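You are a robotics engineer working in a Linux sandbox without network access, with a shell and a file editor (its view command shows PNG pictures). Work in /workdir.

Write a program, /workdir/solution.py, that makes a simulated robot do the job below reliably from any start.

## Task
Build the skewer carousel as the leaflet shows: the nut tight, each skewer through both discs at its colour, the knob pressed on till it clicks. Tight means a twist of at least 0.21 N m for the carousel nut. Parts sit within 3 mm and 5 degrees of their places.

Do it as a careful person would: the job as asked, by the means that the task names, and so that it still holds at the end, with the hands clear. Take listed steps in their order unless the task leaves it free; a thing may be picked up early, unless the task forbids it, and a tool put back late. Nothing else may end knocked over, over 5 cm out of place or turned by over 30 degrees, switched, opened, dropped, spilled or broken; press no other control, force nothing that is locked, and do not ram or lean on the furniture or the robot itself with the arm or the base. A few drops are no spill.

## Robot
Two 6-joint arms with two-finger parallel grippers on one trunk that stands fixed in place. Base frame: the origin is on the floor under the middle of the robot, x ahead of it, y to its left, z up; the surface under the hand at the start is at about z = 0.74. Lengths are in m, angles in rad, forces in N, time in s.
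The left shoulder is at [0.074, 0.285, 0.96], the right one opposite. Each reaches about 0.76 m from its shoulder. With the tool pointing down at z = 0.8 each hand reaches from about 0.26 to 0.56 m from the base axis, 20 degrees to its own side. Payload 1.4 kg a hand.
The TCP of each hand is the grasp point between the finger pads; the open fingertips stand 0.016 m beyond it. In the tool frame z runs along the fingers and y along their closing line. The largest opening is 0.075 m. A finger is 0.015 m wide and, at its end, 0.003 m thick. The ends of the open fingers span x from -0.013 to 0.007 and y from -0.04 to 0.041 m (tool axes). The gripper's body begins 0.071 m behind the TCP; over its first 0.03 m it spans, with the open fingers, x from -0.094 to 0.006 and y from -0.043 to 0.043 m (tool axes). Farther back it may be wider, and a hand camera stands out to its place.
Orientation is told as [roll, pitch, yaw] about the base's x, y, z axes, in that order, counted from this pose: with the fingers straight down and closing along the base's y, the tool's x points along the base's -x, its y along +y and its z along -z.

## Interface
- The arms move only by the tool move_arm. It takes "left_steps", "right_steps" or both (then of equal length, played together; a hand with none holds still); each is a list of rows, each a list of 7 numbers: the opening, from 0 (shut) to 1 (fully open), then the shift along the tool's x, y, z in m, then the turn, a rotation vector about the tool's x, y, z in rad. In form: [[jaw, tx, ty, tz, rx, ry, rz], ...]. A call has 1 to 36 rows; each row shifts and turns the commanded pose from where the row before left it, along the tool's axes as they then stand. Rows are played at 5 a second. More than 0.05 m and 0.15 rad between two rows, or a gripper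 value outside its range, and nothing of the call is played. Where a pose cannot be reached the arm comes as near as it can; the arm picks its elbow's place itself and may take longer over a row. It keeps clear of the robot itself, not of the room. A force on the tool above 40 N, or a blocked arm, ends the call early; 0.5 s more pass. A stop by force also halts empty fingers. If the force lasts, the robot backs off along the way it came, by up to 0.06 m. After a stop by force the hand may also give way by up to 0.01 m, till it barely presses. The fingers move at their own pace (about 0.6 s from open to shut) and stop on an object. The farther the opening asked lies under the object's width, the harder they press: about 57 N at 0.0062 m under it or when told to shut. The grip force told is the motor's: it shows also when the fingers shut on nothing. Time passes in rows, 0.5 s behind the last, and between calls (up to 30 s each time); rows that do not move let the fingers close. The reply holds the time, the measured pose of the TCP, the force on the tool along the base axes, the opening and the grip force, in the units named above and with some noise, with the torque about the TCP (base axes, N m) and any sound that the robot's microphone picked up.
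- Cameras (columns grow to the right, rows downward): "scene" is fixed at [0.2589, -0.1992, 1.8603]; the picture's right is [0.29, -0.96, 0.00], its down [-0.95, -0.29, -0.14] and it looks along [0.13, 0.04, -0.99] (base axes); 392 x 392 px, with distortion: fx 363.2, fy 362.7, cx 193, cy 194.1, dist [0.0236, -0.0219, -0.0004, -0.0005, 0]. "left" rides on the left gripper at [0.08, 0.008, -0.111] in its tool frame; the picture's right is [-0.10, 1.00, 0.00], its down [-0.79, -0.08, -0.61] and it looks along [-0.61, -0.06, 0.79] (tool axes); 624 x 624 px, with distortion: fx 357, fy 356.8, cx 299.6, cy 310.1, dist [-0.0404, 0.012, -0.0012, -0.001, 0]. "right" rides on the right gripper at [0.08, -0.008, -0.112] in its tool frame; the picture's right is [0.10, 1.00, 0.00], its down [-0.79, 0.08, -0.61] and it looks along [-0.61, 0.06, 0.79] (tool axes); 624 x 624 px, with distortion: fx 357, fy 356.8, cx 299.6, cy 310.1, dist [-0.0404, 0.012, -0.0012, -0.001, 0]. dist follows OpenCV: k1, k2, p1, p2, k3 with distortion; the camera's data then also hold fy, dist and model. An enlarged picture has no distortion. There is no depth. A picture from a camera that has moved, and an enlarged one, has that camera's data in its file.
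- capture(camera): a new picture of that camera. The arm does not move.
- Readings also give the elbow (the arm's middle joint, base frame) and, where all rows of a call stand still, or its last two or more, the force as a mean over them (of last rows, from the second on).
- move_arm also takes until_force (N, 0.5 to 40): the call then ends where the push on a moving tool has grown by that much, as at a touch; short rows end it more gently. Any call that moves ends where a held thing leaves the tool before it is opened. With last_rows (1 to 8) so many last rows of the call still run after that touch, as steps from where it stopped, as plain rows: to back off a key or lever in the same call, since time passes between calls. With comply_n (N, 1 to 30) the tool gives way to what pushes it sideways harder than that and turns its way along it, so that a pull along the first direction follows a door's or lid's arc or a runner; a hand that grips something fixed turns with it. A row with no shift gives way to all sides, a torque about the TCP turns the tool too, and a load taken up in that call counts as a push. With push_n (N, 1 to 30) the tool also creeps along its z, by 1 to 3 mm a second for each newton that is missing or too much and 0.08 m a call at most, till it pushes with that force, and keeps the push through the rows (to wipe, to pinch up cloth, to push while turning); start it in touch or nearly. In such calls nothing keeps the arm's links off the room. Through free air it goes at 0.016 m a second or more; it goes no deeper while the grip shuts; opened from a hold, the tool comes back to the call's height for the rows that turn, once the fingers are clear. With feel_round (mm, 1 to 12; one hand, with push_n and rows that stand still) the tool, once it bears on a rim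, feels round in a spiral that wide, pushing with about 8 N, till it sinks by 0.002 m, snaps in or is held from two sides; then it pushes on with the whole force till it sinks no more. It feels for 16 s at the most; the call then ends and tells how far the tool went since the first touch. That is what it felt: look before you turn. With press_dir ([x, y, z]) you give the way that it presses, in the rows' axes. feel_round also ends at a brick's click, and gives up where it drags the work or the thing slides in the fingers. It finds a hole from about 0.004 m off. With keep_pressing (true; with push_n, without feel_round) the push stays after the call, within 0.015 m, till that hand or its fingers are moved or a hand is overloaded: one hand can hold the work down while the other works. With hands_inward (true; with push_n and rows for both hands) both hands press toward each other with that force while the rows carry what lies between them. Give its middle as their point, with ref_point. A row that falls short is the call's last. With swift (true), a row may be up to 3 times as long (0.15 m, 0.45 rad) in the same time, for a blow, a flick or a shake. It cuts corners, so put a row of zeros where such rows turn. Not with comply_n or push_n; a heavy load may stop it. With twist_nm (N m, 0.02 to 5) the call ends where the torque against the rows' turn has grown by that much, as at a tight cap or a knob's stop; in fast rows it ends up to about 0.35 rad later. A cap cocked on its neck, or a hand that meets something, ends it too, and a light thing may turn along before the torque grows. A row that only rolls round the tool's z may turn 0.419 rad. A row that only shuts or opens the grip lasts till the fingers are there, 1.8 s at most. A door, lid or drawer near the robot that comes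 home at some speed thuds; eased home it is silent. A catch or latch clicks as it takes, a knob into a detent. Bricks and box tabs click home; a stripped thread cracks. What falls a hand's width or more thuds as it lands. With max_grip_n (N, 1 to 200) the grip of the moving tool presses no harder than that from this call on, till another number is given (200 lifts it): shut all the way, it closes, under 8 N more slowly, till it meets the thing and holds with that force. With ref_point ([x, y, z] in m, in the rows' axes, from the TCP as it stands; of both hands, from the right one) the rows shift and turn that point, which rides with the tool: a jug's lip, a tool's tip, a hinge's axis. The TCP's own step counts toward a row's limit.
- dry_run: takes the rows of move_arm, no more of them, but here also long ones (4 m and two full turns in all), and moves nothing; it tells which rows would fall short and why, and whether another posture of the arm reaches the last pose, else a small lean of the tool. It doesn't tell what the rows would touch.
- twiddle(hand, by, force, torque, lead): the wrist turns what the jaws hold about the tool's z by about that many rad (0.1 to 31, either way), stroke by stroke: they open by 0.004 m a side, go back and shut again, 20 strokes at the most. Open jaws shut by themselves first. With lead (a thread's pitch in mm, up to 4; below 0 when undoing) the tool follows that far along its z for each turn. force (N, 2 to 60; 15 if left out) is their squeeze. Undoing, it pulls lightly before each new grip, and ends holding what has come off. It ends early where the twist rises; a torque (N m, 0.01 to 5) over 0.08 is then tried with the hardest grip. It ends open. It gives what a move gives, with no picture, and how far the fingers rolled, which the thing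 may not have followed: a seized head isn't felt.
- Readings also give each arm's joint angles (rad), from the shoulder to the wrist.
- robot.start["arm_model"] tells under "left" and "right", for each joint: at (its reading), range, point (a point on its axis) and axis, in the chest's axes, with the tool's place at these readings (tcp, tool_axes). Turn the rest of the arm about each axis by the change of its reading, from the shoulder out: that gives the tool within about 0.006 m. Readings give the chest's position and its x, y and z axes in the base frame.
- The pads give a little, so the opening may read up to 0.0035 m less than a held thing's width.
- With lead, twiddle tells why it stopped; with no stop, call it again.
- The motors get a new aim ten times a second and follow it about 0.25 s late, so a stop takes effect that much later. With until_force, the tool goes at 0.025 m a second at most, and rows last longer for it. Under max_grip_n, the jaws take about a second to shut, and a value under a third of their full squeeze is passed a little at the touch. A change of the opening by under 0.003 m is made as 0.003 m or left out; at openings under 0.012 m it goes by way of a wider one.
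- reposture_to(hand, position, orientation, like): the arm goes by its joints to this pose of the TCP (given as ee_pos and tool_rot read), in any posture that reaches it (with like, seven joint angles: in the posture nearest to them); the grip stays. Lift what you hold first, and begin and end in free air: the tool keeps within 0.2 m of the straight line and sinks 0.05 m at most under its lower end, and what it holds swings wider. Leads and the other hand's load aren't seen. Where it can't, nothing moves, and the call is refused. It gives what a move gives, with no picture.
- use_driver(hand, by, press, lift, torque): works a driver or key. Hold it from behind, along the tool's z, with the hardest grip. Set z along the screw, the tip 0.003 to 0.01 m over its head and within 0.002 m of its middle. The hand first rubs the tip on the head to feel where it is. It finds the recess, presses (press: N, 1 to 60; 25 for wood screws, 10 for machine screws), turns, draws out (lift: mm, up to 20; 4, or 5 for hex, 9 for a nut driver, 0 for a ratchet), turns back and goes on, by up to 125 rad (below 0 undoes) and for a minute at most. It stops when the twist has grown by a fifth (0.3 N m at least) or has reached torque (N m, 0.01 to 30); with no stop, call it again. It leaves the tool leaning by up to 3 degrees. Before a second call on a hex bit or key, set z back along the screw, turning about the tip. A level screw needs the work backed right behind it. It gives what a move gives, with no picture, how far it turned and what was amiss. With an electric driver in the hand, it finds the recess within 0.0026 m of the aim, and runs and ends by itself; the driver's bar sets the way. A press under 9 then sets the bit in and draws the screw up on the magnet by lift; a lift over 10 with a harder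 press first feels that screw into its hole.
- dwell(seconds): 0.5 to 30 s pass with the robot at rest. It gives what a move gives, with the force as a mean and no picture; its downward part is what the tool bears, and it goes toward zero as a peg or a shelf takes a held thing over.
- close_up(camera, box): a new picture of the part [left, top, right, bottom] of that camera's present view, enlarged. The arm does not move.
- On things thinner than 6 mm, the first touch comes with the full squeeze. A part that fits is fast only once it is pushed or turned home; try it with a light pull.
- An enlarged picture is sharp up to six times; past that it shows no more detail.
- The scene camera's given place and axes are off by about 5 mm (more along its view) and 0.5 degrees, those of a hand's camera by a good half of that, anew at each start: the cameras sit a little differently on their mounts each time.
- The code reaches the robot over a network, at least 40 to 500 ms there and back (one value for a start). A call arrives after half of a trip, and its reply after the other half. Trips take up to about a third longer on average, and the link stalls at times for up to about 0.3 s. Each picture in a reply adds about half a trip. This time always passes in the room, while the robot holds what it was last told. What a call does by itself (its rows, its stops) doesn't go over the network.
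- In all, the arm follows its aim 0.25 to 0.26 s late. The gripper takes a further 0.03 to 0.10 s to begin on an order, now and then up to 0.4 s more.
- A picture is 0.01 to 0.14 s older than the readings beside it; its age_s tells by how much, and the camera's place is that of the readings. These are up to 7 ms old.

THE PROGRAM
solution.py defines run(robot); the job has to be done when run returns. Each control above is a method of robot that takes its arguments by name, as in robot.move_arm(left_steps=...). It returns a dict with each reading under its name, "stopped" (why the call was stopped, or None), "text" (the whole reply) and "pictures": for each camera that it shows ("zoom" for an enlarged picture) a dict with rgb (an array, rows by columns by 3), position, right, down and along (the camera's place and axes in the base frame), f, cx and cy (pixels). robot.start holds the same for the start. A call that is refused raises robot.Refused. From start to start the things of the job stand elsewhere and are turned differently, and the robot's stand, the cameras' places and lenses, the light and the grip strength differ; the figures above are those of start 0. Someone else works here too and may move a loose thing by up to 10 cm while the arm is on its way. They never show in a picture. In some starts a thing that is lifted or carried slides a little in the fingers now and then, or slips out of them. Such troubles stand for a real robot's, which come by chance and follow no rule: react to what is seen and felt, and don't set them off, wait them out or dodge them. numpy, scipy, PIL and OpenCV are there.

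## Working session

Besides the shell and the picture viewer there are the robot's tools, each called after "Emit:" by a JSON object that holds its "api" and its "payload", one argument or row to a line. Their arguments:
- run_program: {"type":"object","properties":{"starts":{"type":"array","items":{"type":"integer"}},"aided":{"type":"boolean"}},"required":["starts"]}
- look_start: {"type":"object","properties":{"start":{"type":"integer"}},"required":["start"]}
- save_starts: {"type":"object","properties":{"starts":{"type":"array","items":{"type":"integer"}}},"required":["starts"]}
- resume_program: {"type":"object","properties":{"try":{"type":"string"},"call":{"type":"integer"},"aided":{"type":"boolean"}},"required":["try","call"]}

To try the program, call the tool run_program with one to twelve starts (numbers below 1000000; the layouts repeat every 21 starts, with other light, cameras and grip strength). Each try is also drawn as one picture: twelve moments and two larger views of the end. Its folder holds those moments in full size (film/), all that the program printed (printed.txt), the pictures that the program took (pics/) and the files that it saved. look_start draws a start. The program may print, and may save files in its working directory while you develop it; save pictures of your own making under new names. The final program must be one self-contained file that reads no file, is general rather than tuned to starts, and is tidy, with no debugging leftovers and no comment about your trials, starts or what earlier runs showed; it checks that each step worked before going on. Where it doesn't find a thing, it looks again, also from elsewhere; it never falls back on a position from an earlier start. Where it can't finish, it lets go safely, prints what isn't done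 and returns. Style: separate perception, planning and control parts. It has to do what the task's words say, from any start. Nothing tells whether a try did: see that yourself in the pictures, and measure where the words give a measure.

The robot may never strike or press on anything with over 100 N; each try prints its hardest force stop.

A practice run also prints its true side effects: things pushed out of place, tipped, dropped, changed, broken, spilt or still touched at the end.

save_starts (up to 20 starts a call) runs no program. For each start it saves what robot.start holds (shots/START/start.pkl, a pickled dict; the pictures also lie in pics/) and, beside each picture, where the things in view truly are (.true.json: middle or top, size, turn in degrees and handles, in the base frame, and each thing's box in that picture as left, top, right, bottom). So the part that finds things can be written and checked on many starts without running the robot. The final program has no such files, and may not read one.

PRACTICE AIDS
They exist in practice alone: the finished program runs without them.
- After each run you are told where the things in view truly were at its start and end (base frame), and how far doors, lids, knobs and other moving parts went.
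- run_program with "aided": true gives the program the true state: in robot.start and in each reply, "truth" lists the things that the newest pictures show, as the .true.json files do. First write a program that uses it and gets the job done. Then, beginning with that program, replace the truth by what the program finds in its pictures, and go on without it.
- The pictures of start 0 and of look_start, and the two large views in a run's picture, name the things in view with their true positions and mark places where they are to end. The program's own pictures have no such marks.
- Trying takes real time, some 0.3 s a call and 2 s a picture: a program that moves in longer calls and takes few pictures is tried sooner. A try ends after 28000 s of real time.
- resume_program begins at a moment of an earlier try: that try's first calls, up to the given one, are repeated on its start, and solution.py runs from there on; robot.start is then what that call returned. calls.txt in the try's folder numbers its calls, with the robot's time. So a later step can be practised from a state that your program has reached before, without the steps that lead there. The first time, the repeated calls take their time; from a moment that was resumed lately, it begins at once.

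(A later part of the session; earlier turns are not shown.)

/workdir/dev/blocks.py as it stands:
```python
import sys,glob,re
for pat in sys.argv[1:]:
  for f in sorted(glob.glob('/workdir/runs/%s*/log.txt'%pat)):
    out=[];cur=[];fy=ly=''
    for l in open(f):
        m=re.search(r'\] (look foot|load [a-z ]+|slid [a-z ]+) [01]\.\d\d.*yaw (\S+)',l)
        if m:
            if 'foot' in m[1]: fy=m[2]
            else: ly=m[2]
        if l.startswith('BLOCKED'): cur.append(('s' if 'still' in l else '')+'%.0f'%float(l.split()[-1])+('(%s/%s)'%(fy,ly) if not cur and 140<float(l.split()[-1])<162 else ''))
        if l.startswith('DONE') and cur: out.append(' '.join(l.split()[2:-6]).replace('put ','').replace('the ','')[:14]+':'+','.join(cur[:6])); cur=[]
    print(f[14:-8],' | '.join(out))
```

```bash
cd /workdir; for d in runs/053*; do echo "== $d"; grep -h "Trouble\|FORCED DROP\|HEARD\|HANDOVER\|Traceback\|LENIENT" $d/log.txt | grep -v "FORCED: the" | cut -c1-150 | uniq -c; done; python3 dev/blocks.py 053
```

```text
== runs/053_start42
      1 FORCED DROP brass collar h 38 [-12.7  -6.4]
      1 FORCED DROP nut h 43 [-13.  -11.8]
      1 FORCED DROP green skewer h 72 [ 3.1 13. ]
      7 Trouble at "put green skewer 4 in": no hand can take the green skewer
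== runs/053_start44
      1 Trouble at "find the parts": no free route
      1 FORCED DROP drip pan h 43 [ -9.9 -10.9]
      1 FORCED DROP long spacer h 37 [-5.5 -3. ]
      1 FORCED DROP red skewer h 71 [ 9.4 14. ]
      2 Trouble at "put red skewer 4 in": no hand can take the red skewer
      1 pick red skewer right direct LENIENT cost 5.6 lean 85 at [ 344.8 -178.1  747.9] tilt 87
      1 Trouble at "put red skewer 4 in": the foot is not where it was
      1 FORCED DROP green skewer h 39 [-14.7  -3.5]
      1    HEARD snap at call 1147 t=2214
== runs/053_start48
      1 FORCED DROP long spacer h 50 [-1.3  3.6]
      1 FORCED DROP brass collar h 47 [ 7.3 -2.4]
      1 FORCED DROP red skewer h 67 [3.5 3. ]
      7 Trouble at "put red skewer 4 in": no hand can take the red skewer
== runs/053_start54
      1 FORCED DROP silver disc h 39 [12.5 10.5]
      1 FORCED DROP black disc h 43 [-6.6 11.3]
      1 FORCED DROP red skewer h 78 [-7.  11.8]
      7 Trouble at "put red skewer 4 in": no hand can take the red skewer
== runs/053_start55
      1 FORCED DROP long spacer h 48 [-9.   9.2]
      1 Trouble at "put the long spacer on": stopped in row 1 (left hand): the held thing left the tool; the commanded pose is now the measured one
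      1 FORCED DROP brass collar h 30 [-5.8  1.1]
      1 FORCED DROP red skewer h 55 [-13.1 -14.7]
      1 FORCED DROP red skewer h 48 [-6.9  3.4]
      1    HEARD thud at call 687 t=1328
      1    HEARD thud, thud at call 688 t=1329
      5 Trouble at "put red skewer 3 in": no red skewer is to be seen
      1 Trouble at "put red skewer 3 in": no hand can take the red skewer
      1 Trouble at "put red skewer 3 in": no red skewer is to be seen
053_start42 short spacer:154(6.6/-1.0) | silver disc:154(1.7/-0.6) | nut:191
053_start44 red skewer 4:137,136
053_start48 
053_start54 
053_start55 drip pan:154(1.7/-0.6),153 | nut:190,190,189
```

```bash
cd /workdir; for s in 42 48 54 44; do echo == $s; grep -A14 "FORCED DROP.*skewer" runs/053_start$s/log.txt | head -15 | tail -11 | grep -v "travel" | cut -c1-170; done; echo; grep -A40 "LENIENT" runs/053_start44/log.txt | grep -v "sink" | cut -c1-170
```

```text
== 42
  [188 c860 r] look green skewer 0.73 tilt 1.8 err [-13.9 -14.5  -4.4] yaw -3.2 true tilt 1 change [ 0.3 -0.7 -0.7] [-0.1 -0.2 -0.1]
  [189 c862 r] look green skewer 0.79 tilt 1.9 err [-14.  -14.4  -3.4] yaw -3.2 true tilt 1 change [ 0.4 -0.6  0.5] [-0.3 -0.4 -0. ]
    c867 r sink off [-0.8  0.2  2.4] rot 0.2 F [-1.4 -0.7  0. ] Mz -0.01 gap 29.2
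    c868 r sink off [-1.5  0.4 -3.4] rot 0.3 F [-2.2  0.8 -1.7] Mz -0.06 gap 29.2
    c871 r shut off [ 1.  -0.4  2. ] rot 0.2 F [-4.1  1.  -1.2] Mz -0.05 gap 13.7
   tip 0.62 at 0.0
  [190 c874 r] load green skewer 0.87 tilt 1.9 err [-13.9 -13.7  -3.4] yaw -3.2 true tilt 1 change [-0.5 -0.1 -0.1] [0.2 0.5 0. ]
  [191 c877 r] look foot 0.81 tilt 0.2 err [-4.4 -5.2 -0.2] yaw -1.8 true tilt 0 change [-0.8  0.3 -0.1] [-0.1  0.1  0.2]
   tip 0.66 at 0.5
== 48
  [131 c577 l] look red skewer 0.76 tilt 1.6 err [ 1.5  1.7 -1.4] yaw -2.0 true tilt 1 change [ 0.1 -2.1  0.7] [-0.2  0.9  0.2]
  [132 c579 l] look red skewer 0.79 tilt 2.0 err [ 2.4  1.7 -1.5] yaw -1.8 true tilt 1 change [ 1.6 -2.1  1. ] [-0.5  0.2  0.4]
    c581 l sink off [ 0.1  0.3 -1.3] rot 0.3 F [0.8 0.7 1. ] Mz 0.00 gap 28.9
    c584 l shut off [ 0.1 -0.8 -1.1] rot 0.2 F [ 1.1 -1.9  0.5] Mz 0.02 gap 13.7
   tip 0.85 at 0.0
  [133 c587 l] load red skewer 0.84 tilt 1.7 err [ 1.8  2.9 -1.3] yaw -2.0 true tilt 2 change [-0.7 -1.5  2. ] [0.5 0.5 0.1]
  [134 c590 l] look foot 0.76 tilt 0.3 err [-4.6  5.6 -2.3] yaw -0.1 true tilt 0 change [-0.1  0.  -2.2] [-0.2  0.2 -0. ]
   tip 0.61 at 0.0
  [135 c592 l] load red skewer 0.75 tilt 1.0 err [-4.   6.2 -1.8] yaw -2.7 true tilt 0 change [ 0.3 -0.1 -0.3] [ 0.4 -0.   0. ]
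== 54
  [147 c652 r] look red skewer 0.71 tilt 1.8 err [-8.9 -4.1 -2.1] yaw -0.2 true tilt 1 change [ 1.6 -0.4 -0.3] [0.3 0.  0. ]
  [148 c654 r] look red skewer 0.77 tilt 1.8 err [-9.3 -3.8 -1.4] yaw -0.2 true tilt 1 change [0.2 0.3 0.4] [0.4 0.4 0. ]
    c656 r sink off [ 0.1 -0.3 -1.1] rot 0.2 F [-0.6  1.   0.6] Mz 0.01 gap 29.1
    c659 r shut off [ 0.9 -1.6  0.8] rot 0.3 F [0.3 0.1 0.8] Mz 0.00 gap 13.4
   tip 0.68 at -0.5
  [149 c662 r] load red skewer 0.78 tilt 1.6 err [-10.   -3.   -0.2] yaw -0.2 true tilt 1 change [-1.9  2.2  1.8] [1.1 1.  0. ]
  [150 c666 r] look foot 0.77 tilt 0.1 err [-4.8 -1.  -0.8] yaw -2.0 true tilt 0 change [ 0.7 -0.9 -0.8] [-0.   0.   0.1]
   tip 0.70 at 0.0
  [151 c668 r] load red skewer 0.65 tilt 0.3 err [-3.8 -0.2 -0.3] yaw 29.9 true tilt 1 change [ 0.  -0.3  0.1] [ 0.  -0.1  0. ]
== 44
  [168 c765 r] first red skewer 0.53 tilt 88.1 err [-1.1  5.6 -5.1] yaw 32.8 true tilt 87
   pairs red skewer 88 0.53 0.55 | red skewer 88 0.43 0.29
   believe low 2 hue 1.00 apart 2.1 0.8
  [169 c767 r] found red skewer 0.52 tilt 87.8 err [-0.2  5.8 -6.5] yaw 32.8 true tilt 87
  [170 c767 r] found red skewer 0.55 tilt 88.3 err [-2.9  5.6 -3.2] yaw 33.9 true tilt 87
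Trouble at "put red skewer 4 in": no hand can take the red skewer

pick red skewer right direct LENIENT cost 5.6 lean 85 at [ 344.8 -178.1  747.9] tilt 87
    c794 r travel off [1.1 0.9 0.8] rot 0.3 F [-5.4 -2.9  0.2] Mz 0.07 gap 29.4
  [177 c795 r] look red skewer 0.70 tilt 87.7 err [-5.5  5.4 -3.6] yaw 34.0 true tilt 87 change [0.8 0.6 0.8] [-0.9 -0.1  0.3]
  [178 c797 r] look red skewer 0.71 tilt 88.0 err [-5.8  5.5 -2.6] yaw 34.0 true tilt 87 change [-0.6 -0.1  0.1] [-0.4 -0.1  0.4]
    c806 r shut off [-1.1  1.1  0.5] rot 0.3 F [1.9 2.5 5.4] Mz -0.03 gap 13.5
   tip 0.00 at -7.0
  [179 c809 r] load red skewer 0.89 tilt 89.5 err [-5.8  4.6  0.6] yaw 36.2 true tilt 87 change [-2.6 -2.4 -0. ] [-0.8  0.7  0. ]
    c811 r travel off [ 0.1 -0.5 -1.9] rot 0.5 F [-1.3 -2.   0.3] Mz 0.01 gap 13.5
  [180 c813 r] look foot 0.31 tilt 0.6 err [-7.5 -2.8  2.4] yaw -1.3 true tilt 0 change [-2.  -9.   2.4] [-0.7 -0.1 -0.1]
Trouble at "put red skewer 4 in": the foot is not where it was
   at call 813 sight < line_up < put_in < install < attempt
    c818 r travel off [ 1.4  0.2 -0.9] rot 0.1 F [-1.3  2.4 -2.3] Mz 0.06 gap 13.5
    c819 l travel off [-2.4  0.9 -0. ] rot 0.4 F [-2.4  1.3  0. ] Mz 0.01 gap 14.0
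    c821 l travel off [-1.2 -0.6 -0.7] rot 0.6 F [ 2.4 -0.7  0.7] Mz -0.03 gap 14.0
    c823 l travel off [ 0.6 -1.2 -0.6] rot 0.5 F [-0.1  1.8 -0.9] Mz 0.00 gap 14.0
    c825 l travel off [ 0.1  0.5 -0.2] rot 0.5 F [ 1.7 -1.4  2.7] Mz 0.02 gap 14.0
  [181 c826 l] first foot 0.66 tilt 0.1 err [-5.4  5.3 -0.5] yaw -1.4 true tilt 0
    c827 l travel off [ 0.1  0.2 -0.1] rot 0.6 F [-1.5  3.7 -2.7] Mz -0.04 gap 14.0
   pairs foot 0 0.66 0.67
   believe low -0 hue 1.00 apart 1.8 0.4
  [182 c828 l] found foot 0.68 tilt 0.1 err [-5.4  5.2 -0.5] yaw -1.3 true tilt 0
  [183 c828 l] found foot 0.69 tilt 0.3 err [-4.   4.7  0.4] yaw -1.3 true tilt 0
    c829 l travel off [-1.   2.  -0.4] rot 0.4 F [-3.5  0.5 -1.3] Mz 0.02 gap 14.0
  [184 c831 l] look foot 0.69 tilt 0.2 err [-4.6  5.1  0.4] yaw -1.4 true tilt 0 change [-0.  -0.3  0.5] [-0.2  0.  -0.1]
    c832 l travel off [1.2 1.2 0.8] rot 0.4 F [0.6 1.5 0.4] Mz 0.06 gap 14.0
    c834 r travel off [ 0.3  1.  -0.2] rot 0.2 F [-0.1  0.   1.4] Mz -0.05 gap 13.5
  [185 c836 r] look foot 0.37 tilt 1.0 err [-3.5  9.4  2. ] yaw -0.3 true tilt 0 change [-0.1  4.1  2. ] [0.  0.9 1. ]
   tip 0.00 at -7.0
  [186 c838 r] load red skewer 0.81 tilt 0.3 err [-3.8  6.2  2.2] yaw 43.6 true tilt 1 change [0.9 0.9 0. ] [ 0.5 -0.5 -0. ]
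    c839 r gate off [-0.3  0.3 -0.4] rot 0.2 F [-1.9 -1.8  2.2] Mz -0.02 gap 13.5
  [187 c841 r] look foot 0.49 tilt 1.0 err [-4.3  6.  -0.1] yaw -1.5 true tilt 0 change [-1.2  0.6 -0.1] [-0.1  0.9 -0.2]
   tip 0.00 at -7.0
  [188 c843 r] load red skewer 0.76 tilt 0.5 err [-2.9  6.7  2.9] yaw 43.6 true tilt 1 change [-0.  -0.4  0.1] [-0.2  0.   0. ]
    c847 r gate off [ 0.6 -0.3  0.4] rot 0.4 F [-0.3  0.   2.5] Mz 0.02 gap 13.5
BLOCKED at 136.7
    c855 r gate off [ 0.5 -0.5 -0.5] rot 0.4 F [1.5 0.  1.3] Mz -0.01 gap 13.5
```

```bash
cd /workdir; for s in 42 48 54; do echo == $s; grep -m2 -B3 "no hand" runs/053_start$s/log.txt | cut -c1-150; done; echo == 55;  grep -A200 "FORCED DROP red skewer h 55" runs/053_start55/log.txt | grep -v "travel\|sink\|tip\|gate" | head -60 | cut -c1-170; ls runs/053_start48/ runs/053_start48/keep | head -40
```

```text
== 42
   believe low 3 hue 1.00 apart 7.4 3.9
  [198 c912 r] found green skewer 0.63 tilt 90.7 err [-15.  -11.8  -2. ] yaw -9.6 true tilt 87
  [199 c912 r] found green skewer 0.73 tilt 88.9 err [-12.2 -11.4  -5. ] yaw -5.9 true tilt 87
Trouble at "put green skewer 4 in": no hand can take the green skewer
--
   believe low 3 hue 1.00 apart 10.0 4.7
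  [201 c925 r] found green skewer 0.58 tilt 91.3 err [-16.7 -10.9  -0.6] yaw -10.8 true tilt 87
  [202 c925 r] found green skewer 0.71 tilt 89.0 err [-12.1 -11.2  -5.2] yaw -6.3 true tilt 87
Trouble at "put green skewer 4 in": no hand can take the green skewer
== 48
   believe low 2 hue 1.00 apart 1.3 1.5
  [159 c710 r] found red skewer 0.71 tilt 87.7 err [ 2.   3.6 -6.4] yaw -0.5 true tilt 87
  [160 c710 r] found red skewer 0.65 tilt 88.1 err [ 2.   4.6 -4.1] yaw 1.2 true tilt 87
Trouble at "put red skewer 4 in": no hand can take the red skewer
--
   believe low 3 hue 1.00 apart 2.7 1.5
  [162 c723 r] found red skewer 0.71 tilt 87.5 err [ 2.   3.7 -6.6] yaw -0.2 true tilt 87
  [163 c723 r] found red skewer 0.67 tilt 88.4 err [ 2.   3.9 -3.1] yaw 1.5 true tilt 87
Trouble at "put red skewer 4 in": no hand can take the red skewer
== 54
   believe low 3 hue 1.00 apart 2.8 1.4
  [166 c747 r] found red skewer 0.64 tilt 88.9 err [-10.3  -2.3  -2.8] yaw -10.1 true tilt 87
  [167 c747 r] found red skewer 0.61 tilt 87.1 err [-10.   -1.8  -5.5] yaw -9.3 true tilt 87
Trouble at "put red skewer 4 in": no hand can take the red skewer
--
   believe low 2 hue 1.00 apart 2.8 1.5
  [169 c760 r] found red skewer 0.65 tilt 89.0 err [-11.4  -1.9  -2.8] yaw -9.7 true tilt 87
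  [170 c760 r] found red skewer 0.60 tilt 87.1 err [-10.2  -1.8  -6. ] yaw -8.9 true tilt 87
Trouble at "put red skewer 4 in": no hand can take the red skewer
== 55
FORCED DROP red skewer h 55 [-13.1 -14.7]
Trouble at "put red skewer 1 in": FORCED: the held thing left the tool
   at call 622 lift < pick_up < install < attempt
pick red skewer right direct  cost 0.0 lean 30 at [ 477.6 -390.2  745.6] tilt 2
  [138 c630 r] look red skewer 0.64 tilt 2.2 err [ 0.4 -7.8 -1.8] yaw -1.0 true tilt 1 change [0.6 0.  0.7] [-0.3 -0.   0.1]
  [139 c632 r] look red skewer 0.70 tilt 2.1 err [-0.1 -8.2 -1.4] yaw -1.1 true tilt 1 change [ 0.3 -0.3  0.8] [-0.2 -0.3  0. ]
    c637 r shut off [ 0.8 -0.3 -0.8] rot 0.2 F [-4.1  0.4  0.1] Mz 0.03 gap 13.6
  [140 c640 r] load red skewer 0.79 tilt 2.5 err [-1.1 -7.9 -0. ] yaw -0.8 true tilt 2 change [-1.9 -0.1  1.9] [-0.2  0.6 -0. ]
  [141 c643 r] look foot 0.84 tilt 0.1 err [ 2.8 -5.8 -0.4] yaw -2.0 true tilt 0 change [ 0.3 -1.4 -0.4] [-0.1 -0.1  0.1]
  [142 c645 r] load red skewer 0.88 tilt 0.7 err [ 3.6 -5.  -0.4] yaw 44.1 true tilt 1 change [ 0.4  0.3 -0.6] [-0.3  0.3 -0. ]
  [143 c652 r] look foot 0.79 tilt 0.1 err [ 2.5 -4.9 -1. ] yaw -2.0 true tilt 0 change [ 0.1 -0.1 -0.9] [-0.1 -0.2  0. ]
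  [144 c654 r] load red skewer 0.81 tilt 0.8 err [ 3.3 -4.7 -1.3] yaw -45.0 true tilt 1 change [ 0.  -0.  -0.1] [-0.1  0.1 -0. ]
release at 35.5 planned 34.4 seat 32.4
  [145 c673 r] look foot 0.77 tilt 0.2 err [ 2.4 -4.4 -0.3] yaw -2.2 true tilt 0 change [-0.4  0.2 -0.2] [-0.1  0.1 -0.2]
  [146 c674 r] rider red skewer 0.63 tilt 0.7 err [ 2.6 -4.2 -0.3] yaw 44.8 true tilt 0 change [ 0.6 -0.1 -0.5] [ 0.  -0.2 -0. ]
DONE 11 put red skewer 1 in call 674 t=1307 real 795
pick red skewer right direct  cost 0.1 lean 30 at [ 369.3 -393.4  746.6] tilt 2
  [147 c676 r] look red skewer 0.69 tilt 2.3 err [-0.2 -8.8 -1.2] yaw -1.4 true tilt 1 change [ 0.8 -0.8  0.2] [-0.4 -0.4  0. ]
  [148 c678 r] look red skewer 0.68 tilt 2.4 err [ 0.  -8.6 -0.7] yaw -1.3 true tilt 1 change [ 0.9 -0.6  0.8] [-0.5 -0.3  0.1]
    c685 r shut off [-0.2  0.7 -0.9] rot 0.2 F [ 0.9 -0.1  2.2] Mz -0.04 gap 13.4
FORCED DROP red skewer h 48 [-6.9  3.4]
   HEARD thud at call 687 t=1328
   HEARD thud, thud at call 688 t=1329
Trouble at "put red skewer 2 in": FORCED: the held thing left the tool
   at call 688 lift < pick_up < install < attempt
pick red skewer right direct  cost 0.1 lean 30 at [ 333.1 -394.7  746.9] tilt 2
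  [149 c696 r] look red skewer 0.72 tilt 3.5 err [ 0.2 -7.7 -1.4] yaw 0.9 true tilt 2 change [ 1.2 -0.5 -0.2] [-1.2 -1.2  0.2]
  [150 c698 r] look red skewer 0.72 tilt 3.4 err [ 0.4 -6.8 -0.9] yaw 1.1 true tilt 2 change [1.5 0.4 0.7] [-0.9 -1.1  0.4]
    c701 r shut off [-0.1 -0.3 -0.7] rot 0.4 F [ 1.7 -0.2  1.1] Mz 0.00 gap 13.4
  [151 c704 r] load red skewer 0.81 tilt 3.4 err [-0.8 -6.4 -0.2] yaw 1.0 true tilt 3 change [-0.1 -0.3  1.7] [-0.2  0.3 -0. ]
  [152 c708 r] look foot 0.76 tilt 0.5 err [ 2.3 -4.3 -0.1] yaw -2.1 true tilt 0 change [-0.5  1.  -0.1] [0.5 0.1 0.1]
  [153 c710 r] load red skewer 0.72 tilt 0.9 err [ 3.5 -3.9  0.2] yaw 0.9 true tilt 1 change [-0.  -0.   0.2] [0.1 0.1 0. ]
  [154 c717 r] look foot 0.72 tilt 0.5 err [ 2.4 -4.5 -0.4] yaw -2.0 true tilt 0 change [-0.3  0.6 -0.3] [0.4 0.1 0.1]
  [155 c719 r] load red skewer 0.63 tilt 1.1 err [ 3.9 -3.6 -0.4] yaw 0.8 true tilt 1 change [-0.  -0.1 -0.2] [-0.2  0.1 -0. ]
release at 33.3 planned 32.4 seat 32.4
  [156 c736 r] look foot 0.76 tilt 0.2 err [ 3.  -4.9 -0. ] yaw -2.0 true tilt 0 change [ 0.6 -0.5  0.1] [-0.2  0.   0.2]
  [157 c737 r] rider red skewer 0.66 tilt 1.0 err [ 3.2 -4.8  1.1] yaw 1.0 true tilt 0 change [0.5 0.2 0.5] [ 0.9 -0.6  0. ]
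DONE 12 put red skewer 2 in call 737 t=1393 real 835
  [158 c745 r] first red skewer 0.50 tilt 92.8 err [ 13.8 -16.2 -39.2] yaw -4.1 true tilt 122
   pairs red skewer 92 0.50 0.34 | red skewer 84 0.49 0.31
   believe low -1 hue 0.97 apart 8.4 3.3
  [159 c749 r] first red skewer 0.34 tilt 95.9 err [  8.6 -12.7 -37.9] yaw -0.4 true tilt 122
  [160 c751 r] first red skewer 0.58 tilt 86.8 err [  8.2 -18.8 -32.9] yaw -3.7 true tilt 122
   pairs red skewer 86 0.58 0.21
   believe low 9 hue 0.97 apart 4.5 0.6
  [161 c755 r] first red skewer 0.07 tilt 1.0 err [-70.3  47.5  24.7] yaw -4.6 true tilt 122
  [162 c757 r] first red skewer 0.12 tilt 1.0 err [-75.7  34.4  24.8] yaw -2.7 true tilt 122
  [163 c759 r] first red skewer 0.52 tilt 92.8 err [ 13.7 -17.3 -39. ] yaw -4.3 true tilt 122
   pairs red skewer 92 0.52 0.33 | red skewer 91 0.51 0.35
   believe low -4 hue 0.97 apart 6.7 2.6
  [164 c763 r] first red skewer 0.04 tilt 2.5 err [-75.8  61.3  22.7] yaw -2.8 true tilt 122
  [165 c765 r] first red skewer 0.05 tilt 1.9 err [-76.3  13.8  19.9] yaw -5.3 true tilt 122
  [166 c784 l] first red skewer 0.15 tilt 3.1 err [ 37.4  -6.7 -20. ] yaw -39.5 true tilt 0
  [167 c786 l] first red skewer 0.14 tilt 2.4 err [ 18.8   1.  -20.4] yaw 5.1 true tilt 0
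  [168 c789 r] first red skewer 0.07 tilt 1.9 err [-39.5  47.8  26.4] yaw -3.5 true tilt 122
  [169 c791 r] first red skewer 0.05 tilt 1.3 err [-41.5  89.9  24. ] yaw -5.1 true tilt 122
  [170 c794 l] first red skewer 0.07 tilt 91.7 err [ -0.6  16.7 -79.4] yaw -44.8 true tilt 0
  [171 c798 r] first red skewer 0.03 tilt 2.4 err [-45.7 -49.4 -20.2] yaw 6.7 true tilt 0
  [172 c800 r] first red skewer 0.14 tilt 1.0 err [ 25.6   7.5 -23.2] yaw -40.6 true tilt 0
  [173 c802 r] first red skewer 0.10 tilt 2.8 err [-44.8 -60.5 -16.7] yaw -40.4 true tilt 0
runs/053_start48/:
calls.txt
cp_1.pkl
cp_10.pkl
cp_11.pkl
cp_12.pkl
cp_13.pkl
cp_2.pkl
cp_3.pkl
cp_4.pkl
cp_5.pkl
cp_6.pkl
cp_7.pkl
cp_8.pkl
cp_9.pkl
dbg
film
film.png
glances.pkl
keep
log.txt
pics
printed.txt
solution.py

runs/053_start48/keep:
examine_051.pkl
```

```bash
cd /workdir; ls; wc -l src/*; cat src/a_geometry.py src/b_arm.py
```

```text
dev
old
pics
runs
shots
solution.py
src
src_bak_040
src_bak_044
start0
   127 src/a_geometry.py
    74 src/b_arm.py
   335 src/c_fit.py
   170 src/d_parts.py
   175 src/e_map.py
   151 src/f_search.py
   191 src/g_eyes.py
   418 src/h_plan.py
   187 src/i_hand.py
   171 src/j_scout.py
   421 src/k_handling.py
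   183 src/l_job.py
  2603 total
import copy
import itertools
import math

import cv2
import numpy as np
from scipy.sparse.csgraph import dijkstra
from scipy.spatial import ConvexHull
from scipy.spatial.transform import Rotation

# ======================================================================================
# Geometry: poses are 4 x 4 matrices, lengths are metres, angles are radians
# ======================================================================================

MM = 0.001
DEG = math.pi / 180
UP = np.array([0.0, 0.0, 1.0])
FINGERS_DOWN = np.diag([-1.0, 1.0, -1.0])
norm = np.linalg.norm


def unit(v):
    v = np.asarray(v, float)
    return v / np.maximum(norm(v, axis=-1, keepdims=True), 1e-12)


def turn(vector):
    """Rotation matrix of a rotation vector."""
    return cv2.Rodrigues(np.asarray(vector, float))[0]


def turn_vector(R):
    return Rotation.from_matrix(R).as_rotvec()


def rot_x(a):
    return turn([a, 0, 0])


def rot_y(a):
    return turn([0, a, 0])


def rot_z(a):
    return turn([0, 0, a])


def turn_onto(a, b):
    """The smallest rotation that takes direction a to direction b."""
    axis = np.cross(a, b)
    return turn(unit(axis) * math.atan2(norm(axis), np.dot(a, b)))


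def pose(R=np.eye(3), p=(0, 0, 0)):
    T = np.eye(4)
    T[:3, :3], T[:3, 3] = R, p
    return T


def shift(x=0.0, y=0.0, z=0.0):
    return pose(p=(x, y, z))


def inverse(T):
    return pose(T[:3, :3].T, -T[:3, :3].T @ T[:3, 3])


def apply(T, points):
    return np.asarray(points, float) @ T[:3, :3].T + T[:3, 3]


def twist(d):
    """Pose of a small motion (shift, rotation vector)."""
    return pose(turn(d[3:]), d[:3])


def difference(A, B):
    """Shift and rotation vector that lead from pose A to pose B, in A's axes."""
    D = inverse(A) @ B
    return np.r_[D[:3, 3], turn_vector(D[:3, :3])]


def blend(A, B, share):
    return A @ twist(difference(A, B) * share)


def carry(T):
    """Matrix that tells a small motion of a frame in the axes of a pose T that rides on it."""
    A = np.kron(np.eye(2), T[:3, :3].T)
    A[:3, 3:] = T[:3, :3].T @ np.cross(np.eye(3), T[:3, 3]).T
    return A


def gap(A, B):
    """Distance between the origins of two poses."""
    return norm(A[..., :3, 3] - B[..., :3, 3], axis=-1)


def ring(radius, z, count):
    a = np.arange(count) * 2 * math.pi / count
    return np.stack([radius * np.cos(a), radius * np.sin(a), z + 0 * a], 1)


def wrap(a, period=2 * math.pi):
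    return (a + period / 2) % period - period / 2


def heading(v):
    return math.atan2(v[1], v[0])


def tilt_of(T):
    return math.acos(np.clip(T[2, 2], -1, 1))


def yaw_of(T):
    """Turn about the vertical that is left once the pose's z axis is set upright."""
    return heading((turn_onto(T[:3, 2], UP) @ T[:3, :3])[:, 0])


def upright(p, yaw=0.0):
    return pose(rot_z(yaw), p)


def tool_pose(p, yaw=0.0, lean=0.0):
    """Tool with a level closing line; the fingers lean from straight down toward the heading yaw."""
    return pose(rot_z(yaw) @ rot_y(-lean) @ FINGERS_DOWN, p)


# ======================================================================================
# The arm's kinematics
# ======================================================================================

def about(axis, angles):
    """Rotation matrices about a base axis (0, 1 or 2), one for each angle."""
    R = np.zeros(np.shape(angles) + (3, 3))
    i, j = (axis + 1) % 3, (axis + 2) % 3
    R[..., axis, axis] = 1
    R[..., i, i] = R[..., j, j] = np.cos(angles)
    R[..., j, i], R[..., i, j] = np.sin(angles), -np.sin(angles)
    return R


class Linkage:
    """Closed-form kinematics. Joints: swing, shoulder, elbow, wrist pitch, wrist swing, roll."""

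    def __init__(self, start, side):
        model = start['arm_model'][side]
        point = np.array(model['point']) + start['chest position']
        upper, fore, hinge = point[3] - point[1], point[4] - point[3], unit(model['axis'][5])
        wrist = point[5] + hinge * np.dot(point[4] - point[5], hinge)
        self.base = np.r_[point[0, :2], point[1, 2]]
        self.shoulder, self.upper, self.fore = norm(point[1] - self.base), norm(upper), norm(fore)
        self.crank = model['at'][3] - math.acos(np.dot(unit(upper), unit(fore)))
        self.neck = norm(wrist - point[4])
        self.reach = np.array(model['tool_axes']) @ (np.add(model['tcp'], start['chest position']) - wrist)
        ranges = np.array(model['range'])
        self.limits = np.array([(-2.0, 2.0), ranges[1], (self.crank + 0.2, ranges[3, 1]), ranges[4],
                                (-1.3, 1.3), ranges[6]])

    def joints(self, T):
        """Joint angles for one or many tool poses; NaN beyond the arm's length."""
        R = T[..., :3, :3]
        wrist = T[..., :3, 3] - R @ self.reach - self.base
        swing = np.arctan2(wrist[..., 1], wrist[..., 0])
        local = about(2, -swing) @ R @ FINGERS_DOWN
        pitch = np.arctan2(local[..., 0, 2], local[..., 2, 2])
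        out = np.hypot(wrist[..., 0], wrist[..., 1]) + self.neck * np.sin(pitch) - self.shoulder
        up = wrist[..., 2] + self.neck * np.cos(pitch)
        a, b, d = self.upper, self.fore, np.hypot(out, up)
        with np.errstate(invalid='ignore'):
            shoulder = np.arctan2(out, up) - np.arccos((a * a + d * d - b * b) / (2 * a * d))
            elbow = np.arccos((d * d - a * a - b * b) / (2 * a * b)) + self.crank
        return np.stack([swing, shoulder, elbow, pitch + math.pi - shoulder - elbow,
                         -np.arcsin(np.clip(local[..., 1, 2], -1, 1)),
                         np.arctan2(local[..., 1, 0], local[..., 1, 1])], -1)

    def frames(self, q):
        """Tool pose, and a point on each joint's axis with that axis, for one or many sets of angles."""
        q = np.asarray(q, float)
        plane = about(2, q[..., 0])
        shoulder = self.base + self.shoulder * plane[..., 0]
        elbow = shoulder + self.upper * (plane @ about(1, q[..., 1]))[..., 2]
        knuckle = elbow + self.fore * (plane @ about(1, q[..., 1] + q[..., 2] - self.crank))[..., 2]
        pitched = plane @ about(1, q[..., 1:4].sum(-1) - math.pi)
        wrist = knuckle - self.neck * pitched[..., 2]
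        swung = pitched @ about(0, q[..., 4])
        T = np.zeros(q.shape[:-1] + (4, 4))
        T[..., :3, :3] = swung @ about(2, q[..., 5]) @ FINGERS_DOWN
        T[..., :3, 3], T[..., 3, 3] = wrist + T[..., :3, :3] @ self.reach, 1
        points = np.stack([self.base + 0 * wrist, shoulder, elbow, knuckle, wrist, wrist], -2)
        axes = np.stack([plane[..., 2]] + 3 * [plane[..., 1]] + [pitched[..., 0], swung[..., 2]], -2)
        return T, points, axes

    def tool(self, q):
        return self.frames(q)[0]

    def margin(self, q):
        """How far the angles stay from the joints' ends; negative where they cannot be taken."""
        room = np.minimum(q - self.limits[:, 0], self.limits[:, 1] - q).min(-1)
        return np.nan_to_num(room, nan=-1.0)
```

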